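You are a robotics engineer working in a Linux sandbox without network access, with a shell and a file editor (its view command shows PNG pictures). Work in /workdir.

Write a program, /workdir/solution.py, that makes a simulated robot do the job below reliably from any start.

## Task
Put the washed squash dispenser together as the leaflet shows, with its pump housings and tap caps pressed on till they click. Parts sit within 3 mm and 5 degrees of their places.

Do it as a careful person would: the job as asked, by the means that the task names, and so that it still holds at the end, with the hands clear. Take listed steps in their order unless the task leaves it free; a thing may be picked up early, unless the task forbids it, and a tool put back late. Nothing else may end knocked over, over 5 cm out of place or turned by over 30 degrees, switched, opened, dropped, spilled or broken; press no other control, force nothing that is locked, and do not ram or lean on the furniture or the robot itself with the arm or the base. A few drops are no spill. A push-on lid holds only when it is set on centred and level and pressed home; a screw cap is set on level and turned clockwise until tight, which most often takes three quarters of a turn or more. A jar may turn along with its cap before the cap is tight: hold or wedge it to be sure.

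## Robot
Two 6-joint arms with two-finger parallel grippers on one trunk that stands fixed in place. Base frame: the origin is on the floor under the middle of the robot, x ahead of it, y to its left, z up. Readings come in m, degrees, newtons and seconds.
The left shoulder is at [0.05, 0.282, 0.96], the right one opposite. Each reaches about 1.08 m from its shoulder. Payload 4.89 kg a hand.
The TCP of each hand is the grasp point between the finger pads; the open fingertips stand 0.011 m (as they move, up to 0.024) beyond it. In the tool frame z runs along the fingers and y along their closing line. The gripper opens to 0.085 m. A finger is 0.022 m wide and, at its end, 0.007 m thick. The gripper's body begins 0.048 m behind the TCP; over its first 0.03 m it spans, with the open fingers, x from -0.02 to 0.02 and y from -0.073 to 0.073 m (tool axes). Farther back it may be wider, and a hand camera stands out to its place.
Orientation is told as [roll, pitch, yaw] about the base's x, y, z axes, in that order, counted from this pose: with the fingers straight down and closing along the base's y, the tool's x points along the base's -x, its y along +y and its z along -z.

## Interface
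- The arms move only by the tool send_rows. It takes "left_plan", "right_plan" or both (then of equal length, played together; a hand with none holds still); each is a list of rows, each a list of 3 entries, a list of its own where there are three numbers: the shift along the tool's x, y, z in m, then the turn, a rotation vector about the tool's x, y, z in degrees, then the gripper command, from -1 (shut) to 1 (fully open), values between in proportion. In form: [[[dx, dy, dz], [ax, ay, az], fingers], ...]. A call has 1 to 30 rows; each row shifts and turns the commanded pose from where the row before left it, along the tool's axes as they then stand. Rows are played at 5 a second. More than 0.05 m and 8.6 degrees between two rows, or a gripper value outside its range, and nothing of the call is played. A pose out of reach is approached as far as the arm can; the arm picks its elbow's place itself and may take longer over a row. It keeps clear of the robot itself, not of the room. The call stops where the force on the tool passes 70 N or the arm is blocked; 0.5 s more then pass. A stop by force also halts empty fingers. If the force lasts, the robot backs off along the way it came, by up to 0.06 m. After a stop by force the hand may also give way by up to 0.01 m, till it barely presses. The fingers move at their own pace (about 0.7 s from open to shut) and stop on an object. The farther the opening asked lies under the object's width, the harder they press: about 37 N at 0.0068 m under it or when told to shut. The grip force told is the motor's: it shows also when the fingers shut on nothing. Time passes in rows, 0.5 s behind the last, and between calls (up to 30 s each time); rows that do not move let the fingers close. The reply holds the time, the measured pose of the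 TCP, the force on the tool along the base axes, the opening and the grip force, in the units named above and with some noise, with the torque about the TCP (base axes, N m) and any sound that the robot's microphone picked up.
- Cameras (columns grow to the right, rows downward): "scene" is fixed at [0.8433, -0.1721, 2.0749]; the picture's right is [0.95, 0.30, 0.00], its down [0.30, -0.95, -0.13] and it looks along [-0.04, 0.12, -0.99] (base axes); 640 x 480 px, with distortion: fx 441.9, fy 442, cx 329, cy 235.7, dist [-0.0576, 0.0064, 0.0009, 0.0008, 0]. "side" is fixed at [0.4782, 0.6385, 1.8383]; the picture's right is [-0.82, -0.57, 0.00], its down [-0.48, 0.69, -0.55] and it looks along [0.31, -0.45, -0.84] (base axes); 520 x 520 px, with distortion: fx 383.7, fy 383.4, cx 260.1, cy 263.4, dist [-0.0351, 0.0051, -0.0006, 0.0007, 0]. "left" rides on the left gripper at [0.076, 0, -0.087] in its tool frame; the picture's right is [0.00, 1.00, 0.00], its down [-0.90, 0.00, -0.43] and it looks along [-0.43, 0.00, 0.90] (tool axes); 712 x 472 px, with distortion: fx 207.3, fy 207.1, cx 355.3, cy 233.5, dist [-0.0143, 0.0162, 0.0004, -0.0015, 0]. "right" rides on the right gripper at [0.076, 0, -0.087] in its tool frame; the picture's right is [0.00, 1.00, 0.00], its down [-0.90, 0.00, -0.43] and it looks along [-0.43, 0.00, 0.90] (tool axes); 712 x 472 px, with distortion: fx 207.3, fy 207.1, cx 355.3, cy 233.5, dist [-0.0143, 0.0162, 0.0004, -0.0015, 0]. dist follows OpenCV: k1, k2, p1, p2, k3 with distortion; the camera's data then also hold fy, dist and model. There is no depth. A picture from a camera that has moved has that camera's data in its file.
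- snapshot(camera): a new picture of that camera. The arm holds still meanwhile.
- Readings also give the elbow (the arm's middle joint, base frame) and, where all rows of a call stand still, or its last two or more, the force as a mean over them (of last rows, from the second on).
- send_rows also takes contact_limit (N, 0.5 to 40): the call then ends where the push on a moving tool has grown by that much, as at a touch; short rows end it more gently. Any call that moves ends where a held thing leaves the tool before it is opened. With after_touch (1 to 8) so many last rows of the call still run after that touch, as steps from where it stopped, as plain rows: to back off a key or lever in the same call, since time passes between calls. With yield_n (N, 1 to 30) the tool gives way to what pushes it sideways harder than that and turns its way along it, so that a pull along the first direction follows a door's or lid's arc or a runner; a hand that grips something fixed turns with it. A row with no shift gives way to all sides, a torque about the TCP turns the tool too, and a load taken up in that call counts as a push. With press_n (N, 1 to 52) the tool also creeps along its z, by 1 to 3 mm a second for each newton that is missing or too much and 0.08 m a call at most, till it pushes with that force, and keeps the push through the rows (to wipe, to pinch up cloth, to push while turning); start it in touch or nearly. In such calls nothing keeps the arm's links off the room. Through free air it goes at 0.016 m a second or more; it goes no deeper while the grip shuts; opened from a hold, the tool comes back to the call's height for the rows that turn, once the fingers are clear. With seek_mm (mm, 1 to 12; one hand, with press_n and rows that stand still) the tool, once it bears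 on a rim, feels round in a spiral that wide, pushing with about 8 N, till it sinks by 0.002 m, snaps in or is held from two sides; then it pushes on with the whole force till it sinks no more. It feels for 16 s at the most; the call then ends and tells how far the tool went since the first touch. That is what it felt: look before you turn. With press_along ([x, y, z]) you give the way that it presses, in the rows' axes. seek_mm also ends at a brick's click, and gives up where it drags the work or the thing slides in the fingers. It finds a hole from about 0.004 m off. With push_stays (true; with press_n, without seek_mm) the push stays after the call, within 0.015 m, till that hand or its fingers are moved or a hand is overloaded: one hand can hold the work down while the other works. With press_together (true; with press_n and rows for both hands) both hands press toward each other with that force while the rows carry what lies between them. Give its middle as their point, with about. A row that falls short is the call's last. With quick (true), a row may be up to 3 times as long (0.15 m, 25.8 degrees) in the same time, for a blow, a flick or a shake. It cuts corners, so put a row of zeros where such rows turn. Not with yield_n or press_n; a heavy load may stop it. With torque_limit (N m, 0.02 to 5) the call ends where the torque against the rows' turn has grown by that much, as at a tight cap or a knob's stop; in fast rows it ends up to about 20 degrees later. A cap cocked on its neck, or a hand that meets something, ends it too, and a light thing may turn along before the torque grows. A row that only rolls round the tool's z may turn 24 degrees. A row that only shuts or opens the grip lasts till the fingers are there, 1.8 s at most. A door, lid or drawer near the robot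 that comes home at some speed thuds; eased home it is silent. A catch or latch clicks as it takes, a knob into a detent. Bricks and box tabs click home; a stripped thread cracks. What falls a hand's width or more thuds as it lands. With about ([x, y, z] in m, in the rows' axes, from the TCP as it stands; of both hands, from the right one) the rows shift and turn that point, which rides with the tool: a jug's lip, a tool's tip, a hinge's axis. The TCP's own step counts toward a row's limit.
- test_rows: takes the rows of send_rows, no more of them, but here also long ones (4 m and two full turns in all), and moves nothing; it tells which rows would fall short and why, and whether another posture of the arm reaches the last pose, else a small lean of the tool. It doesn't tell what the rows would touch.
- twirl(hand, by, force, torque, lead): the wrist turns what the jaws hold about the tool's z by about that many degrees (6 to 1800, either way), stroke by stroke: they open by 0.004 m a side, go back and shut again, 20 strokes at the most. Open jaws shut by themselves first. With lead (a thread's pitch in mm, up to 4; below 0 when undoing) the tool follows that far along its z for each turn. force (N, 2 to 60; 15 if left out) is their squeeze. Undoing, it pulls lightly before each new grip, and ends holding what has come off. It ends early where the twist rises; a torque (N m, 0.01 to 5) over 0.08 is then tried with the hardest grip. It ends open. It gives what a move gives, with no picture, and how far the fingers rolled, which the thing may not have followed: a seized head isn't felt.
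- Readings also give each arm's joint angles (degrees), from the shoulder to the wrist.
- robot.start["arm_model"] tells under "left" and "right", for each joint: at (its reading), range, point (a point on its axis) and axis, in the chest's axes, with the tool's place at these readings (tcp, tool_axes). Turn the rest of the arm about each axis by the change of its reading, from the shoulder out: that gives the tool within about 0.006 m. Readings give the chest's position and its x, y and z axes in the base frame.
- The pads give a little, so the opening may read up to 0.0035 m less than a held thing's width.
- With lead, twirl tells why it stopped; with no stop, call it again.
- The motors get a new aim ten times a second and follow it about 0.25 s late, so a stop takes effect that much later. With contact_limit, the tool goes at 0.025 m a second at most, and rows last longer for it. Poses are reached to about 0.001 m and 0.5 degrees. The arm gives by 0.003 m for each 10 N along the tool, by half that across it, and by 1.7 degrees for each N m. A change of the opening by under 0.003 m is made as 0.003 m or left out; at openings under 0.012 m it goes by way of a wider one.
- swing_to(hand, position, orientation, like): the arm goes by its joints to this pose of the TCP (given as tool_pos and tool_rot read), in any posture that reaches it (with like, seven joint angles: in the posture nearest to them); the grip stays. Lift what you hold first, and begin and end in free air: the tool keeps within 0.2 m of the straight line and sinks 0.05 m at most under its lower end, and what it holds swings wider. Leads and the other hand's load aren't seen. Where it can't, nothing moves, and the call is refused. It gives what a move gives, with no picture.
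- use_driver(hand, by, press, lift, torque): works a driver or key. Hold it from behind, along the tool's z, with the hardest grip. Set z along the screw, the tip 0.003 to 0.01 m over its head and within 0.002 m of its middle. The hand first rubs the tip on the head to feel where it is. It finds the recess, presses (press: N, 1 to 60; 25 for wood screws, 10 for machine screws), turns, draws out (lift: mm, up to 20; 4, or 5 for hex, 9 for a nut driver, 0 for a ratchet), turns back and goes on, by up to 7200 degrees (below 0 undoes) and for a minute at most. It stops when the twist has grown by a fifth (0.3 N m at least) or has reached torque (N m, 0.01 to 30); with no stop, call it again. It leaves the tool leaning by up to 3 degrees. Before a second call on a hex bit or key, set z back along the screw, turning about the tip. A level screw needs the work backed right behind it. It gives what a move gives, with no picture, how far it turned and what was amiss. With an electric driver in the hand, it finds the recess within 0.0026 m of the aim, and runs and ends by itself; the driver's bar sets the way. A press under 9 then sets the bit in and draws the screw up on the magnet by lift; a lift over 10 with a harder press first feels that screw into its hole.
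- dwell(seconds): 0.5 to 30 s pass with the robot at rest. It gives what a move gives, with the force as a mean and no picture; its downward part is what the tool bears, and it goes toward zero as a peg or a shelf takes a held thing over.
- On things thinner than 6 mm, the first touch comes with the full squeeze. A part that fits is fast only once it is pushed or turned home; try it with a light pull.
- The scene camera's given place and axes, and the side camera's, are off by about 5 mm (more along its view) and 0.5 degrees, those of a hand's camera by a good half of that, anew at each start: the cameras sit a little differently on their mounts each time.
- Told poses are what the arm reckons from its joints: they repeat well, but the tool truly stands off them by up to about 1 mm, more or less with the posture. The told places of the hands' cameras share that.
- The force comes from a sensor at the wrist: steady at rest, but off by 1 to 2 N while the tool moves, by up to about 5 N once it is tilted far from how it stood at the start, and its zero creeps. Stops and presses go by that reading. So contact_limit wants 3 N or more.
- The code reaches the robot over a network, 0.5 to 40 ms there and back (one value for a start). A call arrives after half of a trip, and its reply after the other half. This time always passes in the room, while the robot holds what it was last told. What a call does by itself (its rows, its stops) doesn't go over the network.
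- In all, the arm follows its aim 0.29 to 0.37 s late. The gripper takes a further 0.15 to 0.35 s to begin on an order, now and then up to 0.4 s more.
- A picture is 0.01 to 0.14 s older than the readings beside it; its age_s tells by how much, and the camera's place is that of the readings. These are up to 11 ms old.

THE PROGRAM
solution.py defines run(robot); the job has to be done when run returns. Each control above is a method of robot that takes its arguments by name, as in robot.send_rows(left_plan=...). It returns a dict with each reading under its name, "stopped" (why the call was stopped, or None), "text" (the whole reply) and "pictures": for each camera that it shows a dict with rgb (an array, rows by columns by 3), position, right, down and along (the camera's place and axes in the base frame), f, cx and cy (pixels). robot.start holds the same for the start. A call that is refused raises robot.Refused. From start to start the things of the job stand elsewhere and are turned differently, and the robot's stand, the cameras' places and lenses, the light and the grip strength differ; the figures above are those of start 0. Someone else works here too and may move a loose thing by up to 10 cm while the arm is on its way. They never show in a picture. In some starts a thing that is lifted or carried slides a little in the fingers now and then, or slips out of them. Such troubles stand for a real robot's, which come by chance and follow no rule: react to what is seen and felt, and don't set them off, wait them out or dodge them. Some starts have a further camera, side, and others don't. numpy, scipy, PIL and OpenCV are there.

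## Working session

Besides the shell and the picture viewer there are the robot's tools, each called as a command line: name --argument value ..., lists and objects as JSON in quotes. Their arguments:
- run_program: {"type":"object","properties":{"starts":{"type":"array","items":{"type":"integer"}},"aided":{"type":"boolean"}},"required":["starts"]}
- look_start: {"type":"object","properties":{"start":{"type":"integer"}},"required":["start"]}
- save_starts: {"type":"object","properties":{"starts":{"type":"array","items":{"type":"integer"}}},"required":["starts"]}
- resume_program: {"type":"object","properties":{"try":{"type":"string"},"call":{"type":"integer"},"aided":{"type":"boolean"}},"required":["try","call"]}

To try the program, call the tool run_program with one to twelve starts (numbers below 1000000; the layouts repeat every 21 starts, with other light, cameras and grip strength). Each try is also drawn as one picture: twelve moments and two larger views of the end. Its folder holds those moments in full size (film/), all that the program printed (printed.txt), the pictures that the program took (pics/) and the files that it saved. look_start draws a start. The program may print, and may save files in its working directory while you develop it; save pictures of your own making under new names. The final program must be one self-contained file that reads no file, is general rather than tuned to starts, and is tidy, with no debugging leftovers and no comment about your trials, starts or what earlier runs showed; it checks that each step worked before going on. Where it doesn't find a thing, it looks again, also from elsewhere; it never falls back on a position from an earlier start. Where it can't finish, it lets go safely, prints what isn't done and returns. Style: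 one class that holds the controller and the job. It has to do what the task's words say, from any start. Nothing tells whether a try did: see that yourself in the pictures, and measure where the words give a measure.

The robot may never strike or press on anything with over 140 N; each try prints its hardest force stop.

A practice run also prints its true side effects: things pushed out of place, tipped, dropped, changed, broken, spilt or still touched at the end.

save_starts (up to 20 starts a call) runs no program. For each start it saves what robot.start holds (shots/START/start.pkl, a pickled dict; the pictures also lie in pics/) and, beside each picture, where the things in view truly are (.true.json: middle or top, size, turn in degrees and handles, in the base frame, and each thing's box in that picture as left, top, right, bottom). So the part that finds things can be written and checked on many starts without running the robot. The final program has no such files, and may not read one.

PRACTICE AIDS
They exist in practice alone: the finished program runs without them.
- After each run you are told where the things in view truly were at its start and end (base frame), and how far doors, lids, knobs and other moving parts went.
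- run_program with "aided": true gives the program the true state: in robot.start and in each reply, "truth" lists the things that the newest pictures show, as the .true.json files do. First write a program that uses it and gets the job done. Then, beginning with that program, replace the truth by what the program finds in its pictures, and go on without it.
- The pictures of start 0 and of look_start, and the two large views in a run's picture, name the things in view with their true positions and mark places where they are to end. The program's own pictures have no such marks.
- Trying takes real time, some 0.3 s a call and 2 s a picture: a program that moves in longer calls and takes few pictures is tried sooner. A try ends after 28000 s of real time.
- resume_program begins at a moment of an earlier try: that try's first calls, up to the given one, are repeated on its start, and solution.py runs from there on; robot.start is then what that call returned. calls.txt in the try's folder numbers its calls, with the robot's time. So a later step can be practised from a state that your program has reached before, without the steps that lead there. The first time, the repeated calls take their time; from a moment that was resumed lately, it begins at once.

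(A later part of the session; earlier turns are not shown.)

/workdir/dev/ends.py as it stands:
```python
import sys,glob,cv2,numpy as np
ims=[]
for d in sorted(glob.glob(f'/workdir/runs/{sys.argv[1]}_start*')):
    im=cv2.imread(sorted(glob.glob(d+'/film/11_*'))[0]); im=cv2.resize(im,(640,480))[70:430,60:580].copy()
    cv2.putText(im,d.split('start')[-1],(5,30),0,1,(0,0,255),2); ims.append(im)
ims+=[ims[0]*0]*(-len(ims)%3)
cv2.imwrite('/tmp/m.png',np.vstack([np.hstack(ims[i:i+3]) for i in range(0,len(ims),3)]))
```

View /tmp/m.png

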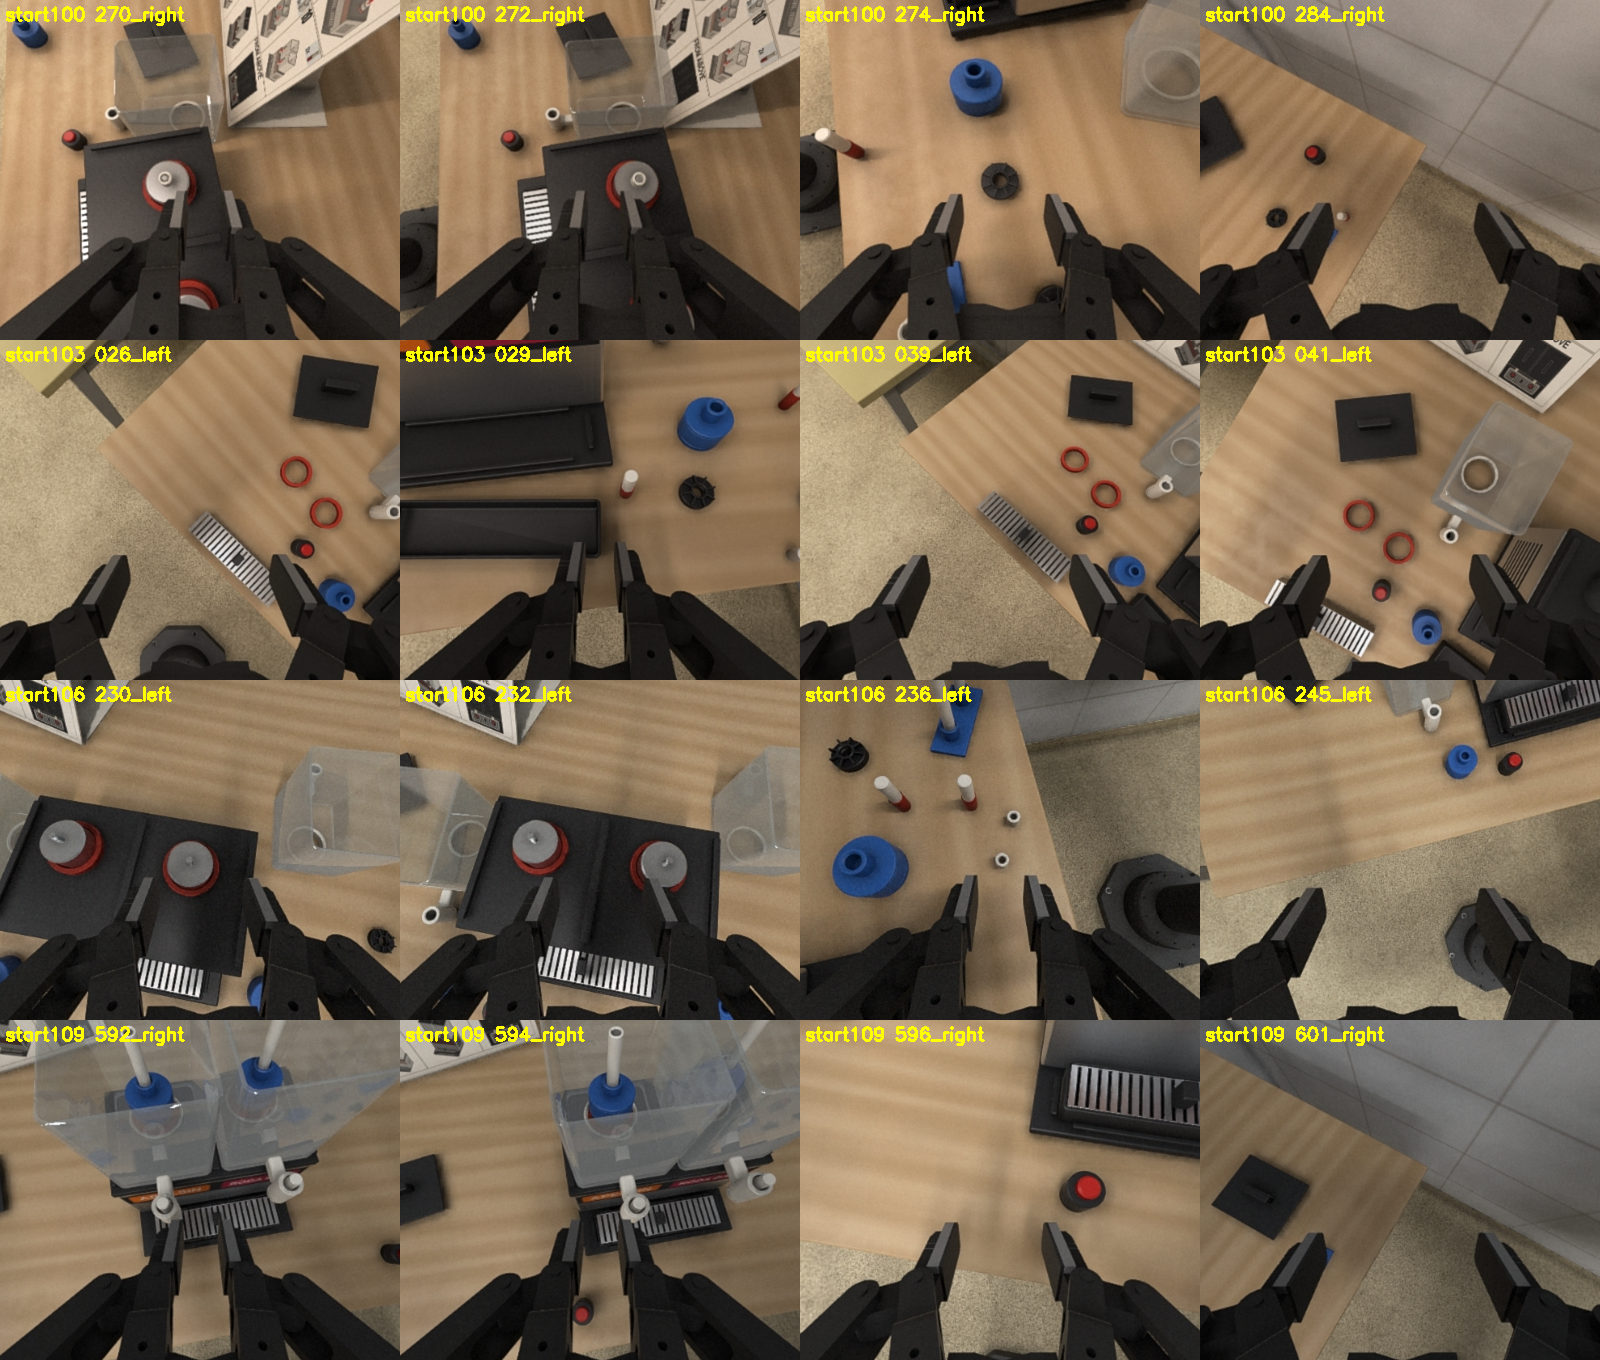

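run_program --starts '[112,113,114,115,116,117,118,119,120,121,122,125]'

```text
start 112: the program ran to its end; ended at 2005 s after 922 calls; force stops 0; side effects: sd button0 on the floor; picture: runs/045_start112/film.png
truly, at the start (base frame, m): drip pan middle [0.636, 0.003, 0.751], turned -91.0 degrees; drip grid middle [0.637, 0.325, 0.755], turned -87.0 degrees; bowl seal middle [0.799, 0.487, 0.745], turned 171.0 degrees; pump bush middle [0.619, -0.175, 0.747], turned 80.0 degrees; impeller middle [0.692, -0.215, 0.746], turned -52.0 degrees; spray tube middle [0.67, -0.411, 0.777], turned -100.0 degrees; dispenser bowl middle [0.94, 0.245, 0.808], turned -93.0 degrees; tap piston middle [0.598, -0.339, 0.762], turned 144.0 degrees; bowl lid middle [0.967, 0.443, 0.755], turned 125.0 degrees; bowl seal middle [0.731, 0.381, 0.745], turned -12.0 degrees; pump bush middle [0.762, -0.361, 0.747], turned -31.0 degrees; impeller middle [0.775, -0.436, 0.746], turned 4.0 degrees; spray tube middle [0.661, -0.46, 0.777], turned -100.0 degrees; dispenser bowl middle [0.897, -0.251, 0.808], turned -88.0 degrees; tap piston middle [0.757, -0.488, 0.762], turned -49.0 degrees; bowl lid middle [0.891, -0.425, 0.755], turned -165.0 degrees
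truly, at the end (base frame, m): drip pan middle [0.769, 0.0, 0.763], turned -90.0 degrees; drip grid middle [0.769, 0.0, 0.771], turned 90.0 degrees; bowl seal middle [0.901, -0.063, 0.88], turned 141.0 degrees; pump bush middle [0.9, -0.063, 0.912], turned 94.0 degrees; impeller middle [0.9, -0.064, 0.911], turned -43.0 degrees; spray tube middle [0.9, -0.063, 0.958], turned -76.0 degrees; dispenser bowl middle [0.855, 0.063, 0.942], turned -91.0 degrees; tap piston middle [0.773, -0.064, 0.909], turned 162.0 degrees; bowl lid middle [0.967, 0.443, 0.755], turned 125.0 degrees; bowl seal middle [0.9, 0.063, 0.88], turned -33.0 degrees; impeller middle [0.9, 0.063, 0.911], turned 90.0 degrees; spray tube middle [0.9, 0.063, 0.958], turned -60.0 degrees; dispenser bowl middle [0.856, -0.063, 0.942], turned -90.0 degrees; tap piston middle [0.773, 0.064, 0.909], turned -1.0 degrees; bowl lid middle [0.891, -0.425, 0.755], turned -165.0 degrees; pump housing middle [0.9, 0.063, 0.92], turned -107.0 degrees
trying again: the impeller slipped out of the fingers
trying again: the tap cap slipped out of the fingers
trying again: the tap cap is not to be seen
stopped: the tap cap is not to be seen; not done: tap cap, bowl lid, bowl lid

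start 113: the program ran to its end; ended at 1201 s after 715 calls; force stops 0; side effects: none; picture: runs/045_start113/film.png
truly, at the start (base frame, m): drip pan middle [0.668, 0.044, 0.751], turned -85.0 degrees; drip grid middle [0.651, 0.348, 0.755], turned -84.0 degrees; bowl seal middle [0.771, 0.537, 0.745], turned 5.0 degrees; pump bush middle [0.77, -0.301, 0.747], turned 177.0 degrees; impeller middle [0.656, -0.256, 0.746], turned 7.0 degrees; spray tube middle [0.652, -0.345, 0.777], turned -89.0 degrees; dispenser bowl middle [0.921, 0.289, 0.808], turned -84.0 degrees; tap piston middle [0.632, -0.159, 0.762], turned -34.0 degrees; bowl lid middle [0.93, 0.518, 0.755], turned 27.0 degrees; bowl seal middle [0.755, 0.37, 0.745], turned -91.0 degrees; pump bush middle [0.707, -0.45, 0.747], turned -117.0 degrees; impeller middle [1.038, -0.322, 0.746], turned -52.0 degrees; spray tube middle [0.654, -0.395, 0.777], turned -89.0 degrees; dispenser bowl middle [0.914, -0.174, 0.808], turned -97.0 degrees; tap piston middle [0.846, -0.281, 0.762], turned 38.0 degrees; bowl lid middle [0.831, -0.419, 0.755], turned 70.0 degrees
truly, at the end (base frame, m): drip pan middle [0.768, 0.05, 0.763], turned -90.0 degrees; drip grid middle [0.767, 0.05, 0.771], turned 90.0 degrees; bowl seal middle [0.901, -0.013, 0.88], turned -32.0 degrees; impeller middle [0.9, -0.014, 0.911], turned 13.0 degrees; spray tube middle [0.9, -0.013, 0.958], turned -63.0 degrees; dispenser bowl middle [0.856, 0.112, 0.942], turned -89.0 degrees; tap piston middle [0.772, -0.014, 0.909], turned -22.0 degrees; bowl lid middle [0.88, 0.113, 1.018], turned -89.0 degrees; bowl seal middle [0.901, 0.112, 0.88], turned -115.0 degrees; impeller middle [0.9, 0.112, 0.911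], turned -24.0 degrees; spray tube middle [0.9, 0.113, 0.958], turned -53.0 degrees; dispenser bowl middle [0.855, -0.014, 0.942], turned -90.0 degrees; tap piston middle [0.773, 0.111, 0.909], turned 59.0 degrees; bowl lid middle [0.879, -0.015, 1.018], turned -90.0 degrees; pump housing middle [0.9, 0.113, 0.92], turned -143.0 degrees; tap cap middle [0.773, 0.111, 0.928], turned 106.0 degrees

start 114: the program ran to its end; ended at 1420 s after 814 calls; force stops 0; side effects: none; picture: runs/045_start114/film.png
truly, at the start (base frame, m): drip pan middle [0.66, 0.045, 0.751], turned -99.0 degrees; drip grid middle [0.624, 0.307, 0.755], turned 81.0 degrees; bowl seal middle [0.844, 0.496, 0.745], turned -161.0 degrees; pump bush middle [0.618, -0.093, 0.747], turned 56.0 degrees; impeller middle [0.676, -0.139, 0.746], turned 102.0 degrees; spray tube middle [0.628, -0.387, 0.777], turned -84.0 degrees; dispenser bowl middle [0.892, 0.229, 0.808], turned -97.0 degrees; tap piston middle [0.721, -0.559, 0.762], turned 96.0 degrees; bowl lid middle [0.933, 0.386, 0.755], turned -89.0 degrees; bowl seal middle [0.751, 0.442, 0.745], turned -119.0 degrees; pump bush middle [0.657, -0.309, 0.747], turned 116.0 degrees; impeller middle [0.723, -0.469, 0.746], turned 47.0 degrees; spray tube middle [0.633, -0.437, 0.777], turned -84.0 degrees; dispenser bowl middle [0.864, -0.22, 0.808], turned -84.0 degrees; tap piston middle [0.666, -0.269, 0.762], turned -123.0 degrees; bowl lid middle [0.942, -0.433, 0.755], turned -108.0 degrees
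truly, at the end (base frame, m): drip pan middle [0.767, 0.0, 0.763], turned -90.0 degrees; drip grid middle [0.767, 0.0, 0.771], turned -90.0 degrees; bowl seal middle [0.901, -0.063, 0.88], turned 157.0 degrees; pump bush middle [0.9, -0.064, 0.912], turned 64.0 degrees; impeller middle [0.9, -0.064, 0.911], turned 106.0 degrees; spray tube middle [0.9, -0.063, 0.958], turned -62.0 degrees; dispenser bowl middle [0.856, 0.063, 0.942], turned -90.0 degrees; tap piston middle [0.773, 0.063, 0.909], turned 142.0 degrees; bowl lid middle [0.881, 0.064, 1.018], turned -90.0 degrees; bowl seal middle [0.901, 0.063, 0.88], turned -145.0 degrees; impeller middle [0.9, 0.063, 0.911], turned 126.0 degrees; spray tube middle [0.9, 0.063, 0.958], turned -44.0 degrees; dispenser bowl middle [0.855, -0.063, 0.942], turned -90.0 degrees; tap piston middle [0.773, -0.064, 0.909], turned -106.0 degrees; bowl lid middle [0.88, -0.063, 1.018], turned -90.0 degrees; pump housing middle [0.9, 0.063, 0.92], turned -158.0 degrees
trying again: the pump housing slipped out of the fingers

start 115: the program ran to its end; ended at 1068 s after 630 calls; force stops 0; side effects: none; picture: runs/045_start115/film.png
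truly, at the start (base frame, m): drip pan middle [0.665, -0.018, 0.751], turned -90.0 degrees; drip grid middle [0.658, 0.305, 0.755], turned -90.0 degrees; bowl seal middle [0.731, 0.479, 0.745], turned 141.0 degrees; pump bush middle [0.841, -0.452, 0.747], turned -61.0 degrees; impeller middle [0.667, -0.203, 0.746], turned -107.0 degrees; spray tube middle [0.653, -0.375, 0.777], turned -87.0 degrees; dispenser bowl middle [0.943, 0.257, 0.808], turned -96.0 degrees; tap piston middle [0.63, -0.479, 0.762], turned -145.0 degrees; bowl lid middle [0.939, 0.437, 0.755], turned -173.0 degrees; bowl seal middle [0.786, 0.281, 0.745], turned -180.0 degrees; pump bush middle [0.781, -0.533, 0.747], turned 164.0 degrees; impeller middle [0.72, -0.386, 0.746], turned -107.0 degrees; spray tube middle [0.656, -0.425, 0.777], turned -87.0 degrees; dispenser bowl middle [0.884, -0.255, 0.808], turned -93.0 degrees; tap piston middle [0.702, -0.451, 0.762], turned 77.0 degrees; bowl lid middle [0.977, -0.458, 0.755], turned 66.0 degrees
truly, at the end (base frame, m): drip pan middle [0.768, 0.0, 0.763], turned -90.0 degrees; drip grid middle [0.769, 0.0, 0.771], turned 90.0 degrees; bowl seal middle [0.901, -0.063, 0.88], turned 101.0 degrees; impeller middle [0.901, -0.064, 0.911], turned -105.0 degrees; spray tube middle [0.9, -0.063, 0.958], turned -72.0 degrees; dispenser bowl middle [0.856, 0.063, 0.942], turned -90.0 degrees; tap piston middle [0.774, 0.063, 0.909], turned -99.0 degrees; bowl lid middle [0.881, 0.064, 1.018], turned -90.0 degrees; bowl seal middle [0.901, 0.062, 0.88], turned 162.0 degrees; impeller middle [0.9, 0.063, 0.911], turned -5.0 degrees; spray tube middle [0.9, 0.063, 0.958], turned -29.0 degrees; dispenser bowl middle [0.857, -0.063, 0.942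], turned -90.0 degrees; tap piston middle [0.774, -0.063, 0.909], turned 106.0 degrees; bowl lid middle [0.881, -0.063, 1.018], turned 90.0 degrees; pump housing middle [0.9, 0.063, 0.92], turned -18.0 degrees; tap cap middle [0.774, 0.064, 0.928], turned -111.0 degrees

start 116: the program ran to its end; ended at 1081 s after 630 calls; force stops 0; side effects: none; picture: runs/045_start116/film.png
truly, at the start (base frame, m): drip pan middle [0.65, -0.039, 0.751], turned 108.0 degrees; drip grid middle [0.648, 0.282, 0.755], turned -86.0 degrees; bowl seal middle [0.828, 0.533, 0.745], turned 150.0 degrees; pump bush middle [0.746, -0.541, 0.747], turned -18.0 degrees; impeller middle [0.728, -0.204, 0.746], turned 151.0 degrees; spray tube middle [0.641, -0.307, 0.777], turned -89.0 degrees; dispenser bowl middle [0.87, 0.231, 0.808], turned -90.0 degrees; tap piston middle [0.772, -0.343, 0.762], turned -143.0 degrees; bowl lid middle [0.986, 0.438, 0.755], turned 165.0 degrees; bowl seal middle [0.661, 0.451, 0.745], turned 128.0 degrees; pump bush middle [0.835, -0.348, 0.747], turned -146.0 degrees; impeller middle [0.771, -0.395, 0.746], turned -56.0 degrees; spray tube middle [0.642, -0.357, 0.777], turned -89.0 degrees; dispenser bowl middle [0.993, -0.242, 0.808], turned -92.0 degrees; tap piston middle [0.737, -0.458, 0.762], turned 77.0 degrees; bowl lid middle [0.982, -0.451, 0.755], turned -141.0 degrees
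truly, at the end (base frame, m): drip pan middle [0.768, 0.0, 0.763], turned -90.0 degrees; drip grid middle [0.768, 0.0, 0.771], turned 90.0 degrees; bowl seal middle [0.901, -0.063, 0.88], turned 106.0 degrees; impeller middle [0.9, -0.063, 0.911], turned 159.0 degrees; spray tube middle [0.9, -0.063, 0.958], turned -51.0 degrees; dispenser bowl middle [0.856, 0.063, 0.942], turned -90.0 degrees; tap piston middle [0.773, -0.062, 0.909], turned -123.0 degrees; bowl lid middle [0.88, 0.063, 1.018], turned 90.0 degrees; bowl seal middle [0.901, 0.063, 0.88], turned 97.0 degrees; impeller middle [0.9, 0.063, 0.911], turned 25.0 degrees; spray tube middle [0.9, 0.063, 0.958], turned -62.0 degrees; dispenser bowl middle [0.856, -0.063, 0.942], turned -90.0 degrees; tap piston middle [0.773, 0.062, 0.909], turned 114.0 degrees; bowl lid middle [0.881, -0.063, 1.018], turned -90.0 degrees; pump housing middle [0.9, 0.063, 0.92], turned 46.0 degrees; tap cap middle [0.773, 0.062, 0.928], turned -138.0 degrees

start 117: the program ran to its end; ended at 1150 s after 657 calls; force stops 0; side effects: none; picture: runs/045_start117/film.png
truly, at the start (base frame, m): drip pan middle [0.653, 0.017, 0.751], turned -85.0 degrees; drip grid middle [0.625, 0.32, 0.755], turned 96.0 degrees; bowl seal middle [0.682, 0.518, 0.745], turned -24.0 degrees; pump bush middle [0.826, -0.407, 0.747], turned -60.0 degrees; impeller middle [0.783, -0.348, 0.746], turned 162.0 degrees; spray tube middle [0.633, -0.378, 0.777], turned -88.0 degrees; dispenser bowl middle [0.924, 0.249, 0.808], turned -102.0 degrees; tap piston middle [0.707, -0.481, 0.762], turned 16.0 degrees; bowl lid middle [0.914, 0.476, 0.755], turned -166.0 degrees; bowl seal middle [0.722, 0.376, 0.745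], turned -149.0 degrees; pump bush middle [0.771, -0.232, 0.747], turned 149.0 degrees; impeller middle [0.755, -0.548, 0.746], turned 124.0 degrees; spray tube middle [0.634, -0.428, 0.777], turned -88.0 degrees; dispenser bowl middle [0.988, -0.232, 0.808], turned 97.0 degrees; tap piston middle [0.638, -0.265, 0.762], turned 119.0 degrees; bowl lid middle [0.953, -0.461, 0.755], turned -108.0 degrees
truly, at the end (base frame, m): drip pan middle [0.768, 0.0, 0.763], turned -90.0 degrees; drip grid middle [0.768, -0.001, 0.771], turned -90.0 degrees; bowl seal middle [0.901, -0.063, 0.88], turned -59.0 degrees; impeller middle [0.9, -0.063, 0.911], turned 177.0 degrees; spray tube middle [0.9, -0.063, 0.958], turned -64.0 degrees; dispenser bowl middle [0.855, 0.063, 0.942], turned -90.0 degrees; tap piston middle [0.773, 0.063, 0.909], turned 62.0 degrees; bowl lid middle [0.88, 0.063, 1.018], turned 90.0 degrees; bowl seal middle [0.901, 0.063, 0.88], turned -173.0 degrees; pump bush middle [0.9, -0.063, 0.912], turned 157.0 degrees; impeller middle [0.9, 0.063, 0.911], turned -167.0 degrees; spray tube middle [0.9, 0.063, 0.958], turned -45.0 degrees; dispenser bowl middle [0.855, -0.063, 0.942], turned -90.0 degrees; tap piston middle [0.773, -0.063, 0.909], turned 132.0 degrees; bowl lid middle [0.88, -0.064, 1.018], turned -90.0 degrees; pump housing middle [0.9, 0.063, 0.92], turned 114.0 degrees

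start 118: the program ran to its end; ended at 1299 s after 765 calls; force stops 0; side effects: none; picture: runs/045_start118/film.png
truly, at the start (base frame, m): drip pan middle [0.677, 0.061, 0.751], turned -94.0 degrees; drip grid middle [0.645, 0.516, 0.755], turned -78.0 degrees; bowl seal middle [0.746, 0.463, 0.745], turned -96.0 degrees; pump bush middle [0.655, -0.152, 0.747], turned 164.0 degrees; impeller middle [0.713, -0.213, 0.746], turned -153.0 degrees; spray tube middle [0.641, -0.333, 0.777], turned -92.0 degrees; dispenser bowl middle [0.889, 0.297, 0.808], turned 69.0 degrees; tap piston middle [0.677, -0.282, 0.762], turned -159.0 degrees; bowl lid middle [0.9, 0.513, 0.755], turned -97.0 degrees; bowl seal middle [0.75, 0.598, 0.745], turned -12.0 degrees; pump bush middle [0.864, -0.332, 0.747], turned 43.0 degrees; impeller middle [0.669, -0.467, 0.746], turned 31.0 degrees; spray tube middle [0.64, -0.383, 0.777], turned -92.0 degrees; dispenser bowl middle [0.874, -0.205, 0.808], turned -92.0 degrees; tap piston middle [0.635, -0.09, 0.762], turned 110.0 degrees; bowl lid middle [1.01, -0.449, 0.755], turned 55.0 degrees
truly, at the end (base frame, m): drip pan middle [0.767, 0.05, 0.763], turned 90.0 degrees; drip grid middle [0.767, 0.05, 0.771], turned 90.0 degrees; bowl seal middle [0.901, 0.112, 0.88], turned -119.0 degrees; impeller middle [0.9, -0.014, 0.911], turned -131.0 degrees; spray tube middle [0.9, -0.013, 0.958], turned -70.0 degrees; dispenser bowl middle [0.856, 0.112, 0.942], turned -90.0 degrees; tap piston middle [0.773, 0.111, 0.909], turned -130.0 degrees; bowl lid middle [0.881, 0.112, 1.018], turned 91.0 degrees; bowl seal middle [0.901, -0.014, 0.88], turned -56.0 degrees; impeller middle [0.9, 0.112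, 0.911], turned -100.0 degrees; spray tube middle [0.9, 0.113, 0.958], turned -36.0 degrees; dispenser bowl middle [0.855, -0.013, 0.942], turned -90.0 degrees; tap piston middle [0.772, -0.012, 0.909], turned 119.0 degrees; bowl lid middle [0.88, -0.013, 1.018], turned 90.0 degrees; pump housing middle [0.9, 0.113, 0.92], turned 56.0 degrees; tap cap middle [0.773, 0.112, 0.928], turned 156.0 degrees
trying again: the bowl lid isn't where it was
trying again: there is no clear way for the arm

start 119: the program ran to its end; ended at 1288 s after 789 calls; force stops 0; side effects: none; picture: runs/045_start119/film.png
truly, at the start (base frame, m): drip pan middle [0.569, -0.352, 0.751], turned -143.0 degrees; drip grid middle [0.765, -0.13, 0.755], turned -132.0 degrees; bowl seal middle [1.001, -0.1, 0.745], turned 95.0 degrees; pump bush middle [0.395, -0.533, 0.747], turned 175.0 degrees; impeller middle [0.321, -0.564, 0.746], turned -3.0 degrees; spray tube middle [0.292, -0.681, 0.777], turned -124.0 degrees; dispenser bowl middle [0.925, -0.39, 0.808], turned -132.0 degrees; tap piston middle [0.237, -0.651, 0.762], turned 113.0 degrees; bowl lid middle [1.058, -0.264, 0.755], turned 11.0 degrees; bowl seal middle [0.91, -0.169, 0.745], turned -165.0 degrees; pump bush middle [0.333, -0.818, 0.747], turned -9.0 degrees; impeller middle [0.355, -0.75, 0.746], turned 47.0 degrees; spray tube middle [0.265, -0.723, 0.777], turned -124.0 degrees; dispenser bowl middle [0.579, -0.688, 0.808], turned -136.0 degrees; tap piston middle [0.411, -0.572, 0.762], turned 94.0 degrees; bowl lid middle [0.464, -0.797, 0.755], turned -129.0 degrees
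truly, at the end (base frame, m): drip pan middle [0.649, -0.437, 0.763], turned -135.0 degrees; drip grid middle [0.648, -0.437, 0.771], turned -135.0 degrees; bowl seal middle [0.698, -0.575, 0.88], turned 68.0 degrees; pump bush middle [0.698, -0.575, 0.912], turned 177.0 degrees; impeller middle [0.698, -0.575, 0.911], turned 18.0 degrees; spray tube middle [0.698, -0.575, 0.958], turned -86.0 degrees; dispenser bowl middle [0.756, -0.455, 0.942], turned -135.0 degrees; tap piston middle [0.697, -0.396, 0.909], turned -154.0 degrees; bowl lid middle [0.774, -0.473, 1.018], turned 45.0 degrees; bowl seal middle [0.787, -0.486, 0.88], turned 171.0 degrees; impeller middle [0.788, -0.486, 0.911], turned 114.0 degrees; spray tube middle [0.787, -0.486, 0.958], turned -80.0 degrees; dispenser bowl middle [0.666, -0.544, 0.942], turned -135.0 degrees; tap piston middle [0.607, -0.485, 0.909], turned 129.0 degrees; bowl lid middle [0.684, -0.56, 1.018], turned -135.0 degrees; pump housing middle [0.787, -0.486, 0.92], turned 66.0 degrees
trying again: the dispenser bowl isn't where it was

start 120: the program ran to its end; ended at 1427 s after 828 calls; force stops 0; side effects: none; picture: runs/045_start120/film.png
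truly, at the start (base frame, m): drip pan middle [0.663, 0.003, 0.751], turned 96.0 degrees; drip grid middle [0.631, 0.333, 0.755], turned -87.0 degrees; bowl seal middle [0.738, 0.516, 0.745], turned -130.0 degrees; pump bush middle [0.742, -0.257, 0.747], turned -100.0 degrees; impeller middle [0.822, -0.412, 0.746], turned 96.0 degrees; spray tube middle [0.668, -0.388, 0.777], turned -96.0 degrees; dispenser bowl middle [0.906, 0.228, 0.808], turned -95.0 degrees; tap piston middle [0.596, -0.035, 0.762], turned 106.0 degrees; bowl lid middle [0.97, 0.408, 0.755], turned -166.0 degrees; bowl seal middle [0.786, 0.356, 0.745], turned 59.0 degrees; pump bush middle [0.697, -0.135, 0.747], turned 170.0 degrees; impeller middle [0.817, -0.294, 0.746], turned -114.0 degrees; spray tube middle [0.663, -0.438, 0.777], turned -96.0 degrees; dispenser bowl middle [0.971, -0.228, 0.808], turned -90.0 degrees; tap piston middle [0.695, -0.319, 0.762], turned -33.0 degrees; bowl lid middle [1.049, -0.423, 0.755], turned -62.0 degrees
truly, at the end (base frame, m): drip pan middle [0.768, -0.001, 0.763], turned 90.0 degrees; drip grid middle [0.768, 0.0, 0.771], turned 90.0 degrees; bowl seal middle [0.901, -0.063, 0.88], turned -173.0 degrees; impeller middle [0.9, 0.062, 0.911], turned 133.0 degrees; spray tube middle [0.9, -0.063, 0.958], turned -71.0 degrees; dispenser bowl middle [0.856, 0.063, 0.942], turned -90.0 degrees; tap piston middle [0.773, -0.064, 0.909], turned 98.0 degrees; bowl lid middle [0.881, -0.063, 1.018], turned -90.0 degrees; bowl seal middle [0.901, 0.062, 0.88], turned 45.0 degrees; pump bush middle [0.9, 0.062, 0.912], turned -174.0 degrees; impeller middle [0.9, -0.064, 0.911], turned -98.0 degrees; spray tube middle [0.9, 0.063, 0.958], turned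 -57.0 degrees; dispenser bowl middle [0.856, -0.063, 0.942], turned -90.0 degrees; tap piston middle [0.772, 0.063, 0.909], turned 0.0 degrees; bowl lid middle [0.88, 0.063, 1.018], turned -90.0 degrees; pump housing middle [0.9, 0.063, 0.92], turned -51.0 degrees
trying again: the tap cap isn't where it was

start 121: the program ran to its end; ended at 1222 s after 676 calls; force stops 0; side effects: none; picture: runs/045_start121/film.png
truly, at the start (base frame, m): drip pan middle [0.653, -0.058, 0.751], turned -86.0 degrees; drip grid middle [0.641, 0.242, 0.755], turned -96.0 degrees; bowl seal middle [0.779, 0.433, 0.745], turned -83.0 degrees; pump bush middle [0.672, -0.3, 0.747], turned -33.0 degrees; impeller middle [0.757, -0.479, 0.746], turned -153.0 degrees; spray tube middle [0.666, -0.444, 0.777], turned -91.0 degrees; dispenser bowl middle [0.893, 0.17, 0.808], turned -95.0 degrees; tap piston middle [0.646, -0.545, 0.762], turned 46.0 degrees; bowl lid middle [0.91, 0.35, 0.755], turned 12.0 degrees; bowl seal middle [0.739, 0.321, 0.745], turned -70.0 degrees; pump bush middle [0.834, -0.333, 0.747], turned -75.0 degrees; impeller middle [0.739, -0.362, 0.746], turned 145.0 degrees; spray tube middle [0.665, -0.494, 0.777], turned -91.0 degrees; dispenser bowl middle [0.992, -0.313, 0.808], turned 64.0 degrees; tap piston middle [0.607, -0.296, 0.762], turned -6.0 degrees; bowl lid middle [0.989, -0.535, 0.755], turned -117.0 degrees
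truly, at the end (base frame, m): drip pan middle [0.767, -0.05, 0.763], turned -90.0 degrees; drip grid middle [0.767, -0.05, 0.771], turned 90.0 degrees; bowl seal middle [0.9, -0.114, 0.88], turned -124.0 degrees; pump bush middle [0.9, 0.013, 0.912], turned -64.0 degrees; impeller middle [0.9, 0.013, 0.911], turned -89.0 degrees; spray tube middle [0.9, -0.113, 0.958], turned -68.0 degrees; dispenser bowl middle [0.856, 0.013, 0.942], turned -90.0 degrees; tap piston middle [0.774, 0.013, 0.909], turned 94.0 degrees; bowl lid middle [0.881, 0.014, 1.018], turned 90.0 degrees; bowl seal middle [0.901, 0.013, 0.88], turned -86.0 degrees; pump bush middle [0.9, -0.114, 0.912], turned -59.0 degrees; impeller middle [0.9, -0.114, 0.911], turned 160.0 degrees; spray tube middle [0.9, 0.013, 0.958], turned -53.0 degrees; dispenser bowl middle [0.856, -0.113, 0.942], turned -91.0 degrees; tap piston middle [0.773, -0.111, 0.909], turned -2.0 degrees; bowl lid middle [0.88, -0.114, 1.018], turned -91.0 degrees
trying again: the drip grid is not between the fingers

start 122: the program ran to its end; ended at 1175 s after 712 calls; force stops 0; side effects: none; picture: runs/045_start122/film.png
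truly, at the start (base frame, m): drip pan middle [0.665, 0.002, 0.751], turned -89.0 degrees; drip grid middle [0.656, 0.33, 0.755], turned -87.0 degrees; bowl seal middle [0.703, 0.509, 0.745], turned 170.0 degrees; pump bush middle [0.605, 0.098, 0.747], turned -122.0 degrees; impeller middle [0.726, -0.3, 0.746], turned 121.0 degrees; spray tube middle [0.675, -0.374, 0.777], turned -113.0 degrees; dispenser bowl middle [0.895, 0.254, 0.808], turned -94.0 degrees; tap piston middle [0.758, -0.204, 0.762], turned 3.0 degrees; bowl lid middle [0.896, 0.448, 0.755], turned -178.0 degrees; bowl seal middle [0.77, 0.387, 0.745], turned -36.0 degrees; pump bush middle [0.604, -0.034, 0.747], turned 49.0 degrees; impeller middle [0.751, -0.491, 0.746], turned -173.0 degrees; spray tube middle [0.656, -0.42, 0.777], turned -113.0 degrees; dispenser bowl middle [0.909, -0.225, 0.808], turned -84.0 degrees; tap piston middle [0.878, -0.404, 0.762], turned 104.0 degrees; bowl lid middle [1.012, -0.417, 0.755], turned -29.0 degrees
truly, at the end (base frame, m): drip pan middle [0.769, 0.0, 0.763], turned -90.0 degrees; drip grid middle [0.768, 0.0, 0.771], turned 90.0 degrees; bowl seal middle [0.901, -0.063, 0.88], turned 125.0 degrees; pump bush middle [0.9, 0.063, 0.912], turned -113.0 degrees; impeller middle [0.9, -0.064, 0.911], turned 73.0 degrees; spray tube middle [0.9, -0.063, 0.958], turned -94.0 degrees; dispenser bowl middle [0.856, 0.063, 0.942], turned -90.0 degrees; tap piston middle [0.773, -0.064, 0.909], turned 15.0 degrees; bowl lid middle [0.88, -0.062, 1.018], turned 90.0 degrees; bowl seal middle [0.901, 0.063, 0.88], turned -55.0 degrees; pump bush middle [0.9, -0.064, 0.912], turned 44.0 degrees; impeller middle [0.9, 0.063, 0.911], turned -98.0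 degrees; spray tube middle [0.9, 0.063, 0.958], turned -84.0 degrees; dispenser bowl middle [0.855, -0.063, 0.942], turned -90.0 degrees; tap piston middle [0.774, 0.064, 0.909], turned 138.0 degrees; bowl lid middle [0.881, 0.063, 1.018], turned -90.0 degrees

start 125: the program ran to its end; ended at 1468 s after 793 calls; force stops 0; side effects: none; picture: runs/045_start125/film.png
truly, at the start (base frame, m): drip pan middle [0.662, 0.068, 0.751], turned -99.0 degrees; drip grid middle [0.627, 0.424, 0.755], turned -100.0 degrees; bowl seal middle [0.755, 0.495, 0.745], turned -2.0 degrees; pump bush middle [0.754, -0.253, 0.747], turned 125.0 degrees; impeller middle [0.657, -0.143, 0.746], turned -84.0 degrees; spray tube middle [0.632, -0.248, 0.777], turned -82.0 degrees; dispenser bowl middle [0.894, 0.373, 0.808], turned 93.0 degrees; tap piston middle [0.592, 0.094, 0.762], turned -127.0 degrees; bowl lid middle [0.916, 0.55, 0.755], turned 54.0 degrees; bowl seal middle [0.725, 0.399, 0.745], turned -43.0 degrees; pump bush middle [0.708, -0.253, 0.747], turned 115.0 degrees; impeller middle [0.767, -0.379, 0.746], turned 47.0 degrees; spray tube middle [0.64, -0.297, 0.777], turned -82.0 degrees; dispenser bowl middle [0.903, -0.131, 0.808], turned -99.0 degrees; tap piston middle [0.713, -0.313, 0.762], turned -35.0 degrees; bowl lid middle [0.94, -0.314, 0.755], turned 132.0 degrees
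truly, at the end (base frame, m): drip pan middle [0.768, 0.1, 0.763], turned -90.0 degrees; drip grid middle [0.768, 0.099, 0.771], turned 90.0 degrees; bowl seal middle [0.901, 0.037, 0.88], turned -34.0 degrees; impeller middle [0.9, 0.037, 0.911], turned -65.0 degrees; spray tube middle [0.9, 0.037, 0.958], turned -54.0 degrees; dispenser bowl middle [0.856, 0.163, 0.942], turned -90.0 degrees; tap piston middle [0.773, 0.162, 0.909], turned -112.0 degrees; bowl lid middle [0.88, 0.164, 1.018], turned -89.0 degrees; bowl seal middle [0.901, 0.163, 0.88], turned -53.0 degrees; impeller middle [0.9, 0.162, 0.911], turned -15.0 degrees; spray tube middle [0.9, 0.163, 0.958], turned -42.0 degrees; dispenser bowl middle [0.856, 0.036, 0.942], turned -90.0 degrees; tap piston middle [0.774, 0.035, 0.909], turned -14.0 degrees; bowl lid middle [0.88, 0.036, 1.018], turned 91.0 degrees; pump housing middle [0.9, 0.163, 0.92], turned -101.0 degrees; tap cap middle [0.773, 0.162, 0.928], turned -78.0 degrees
trying again: the drip grid slipped out of the fingers
```

```bash
cd /workdir && cmp solution.py runs/045_start112/solution.py && cmp solution.py runs/044_start20/solution.py && echo same && wc -l solution.py && grep -c "^class " solution.py && grep -n "open(\|pickle\|truth\|Debug\|STATE" solution.py | head; grep -h "" runs/04[45]_*/printed.txt | sort | uniq -c | sort -rn; python3 dev/ends.py 045
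```

```text
same
1952 solution.py
1
      2 trying again: the tap cap isn't where it was
      2 trying again: the spray tube slipped out of the fingers
      1 trying again: there is no clear way for the arm
      1 trying again: the tap cap slipped out of the fingers
      1 trying again: the tap cap is not to be seen
      1 trying again: the pump housing slipped out of the fingers
      1 trying again: the pump bush is not between the fingers
      1 trying again: the impeller slipped out of the fingers
      1 trying again: the impeller is not between the fingers
      1 trying again: the drip pan is not between the fingers
      1 trying again: the drip grid slipped out of the fingers
      1 trying again: the drip grid is not between the fingers
      1 trying again: the dispenser bowl isn't where it was
      1 trying again: the bowl lid slipped out of the fingers
      1 trying again: the bowl lid isn't where it was
      1 stopped: the tap cap is not to be seen; not done: tap cap, bowl lid, bowl lid
```

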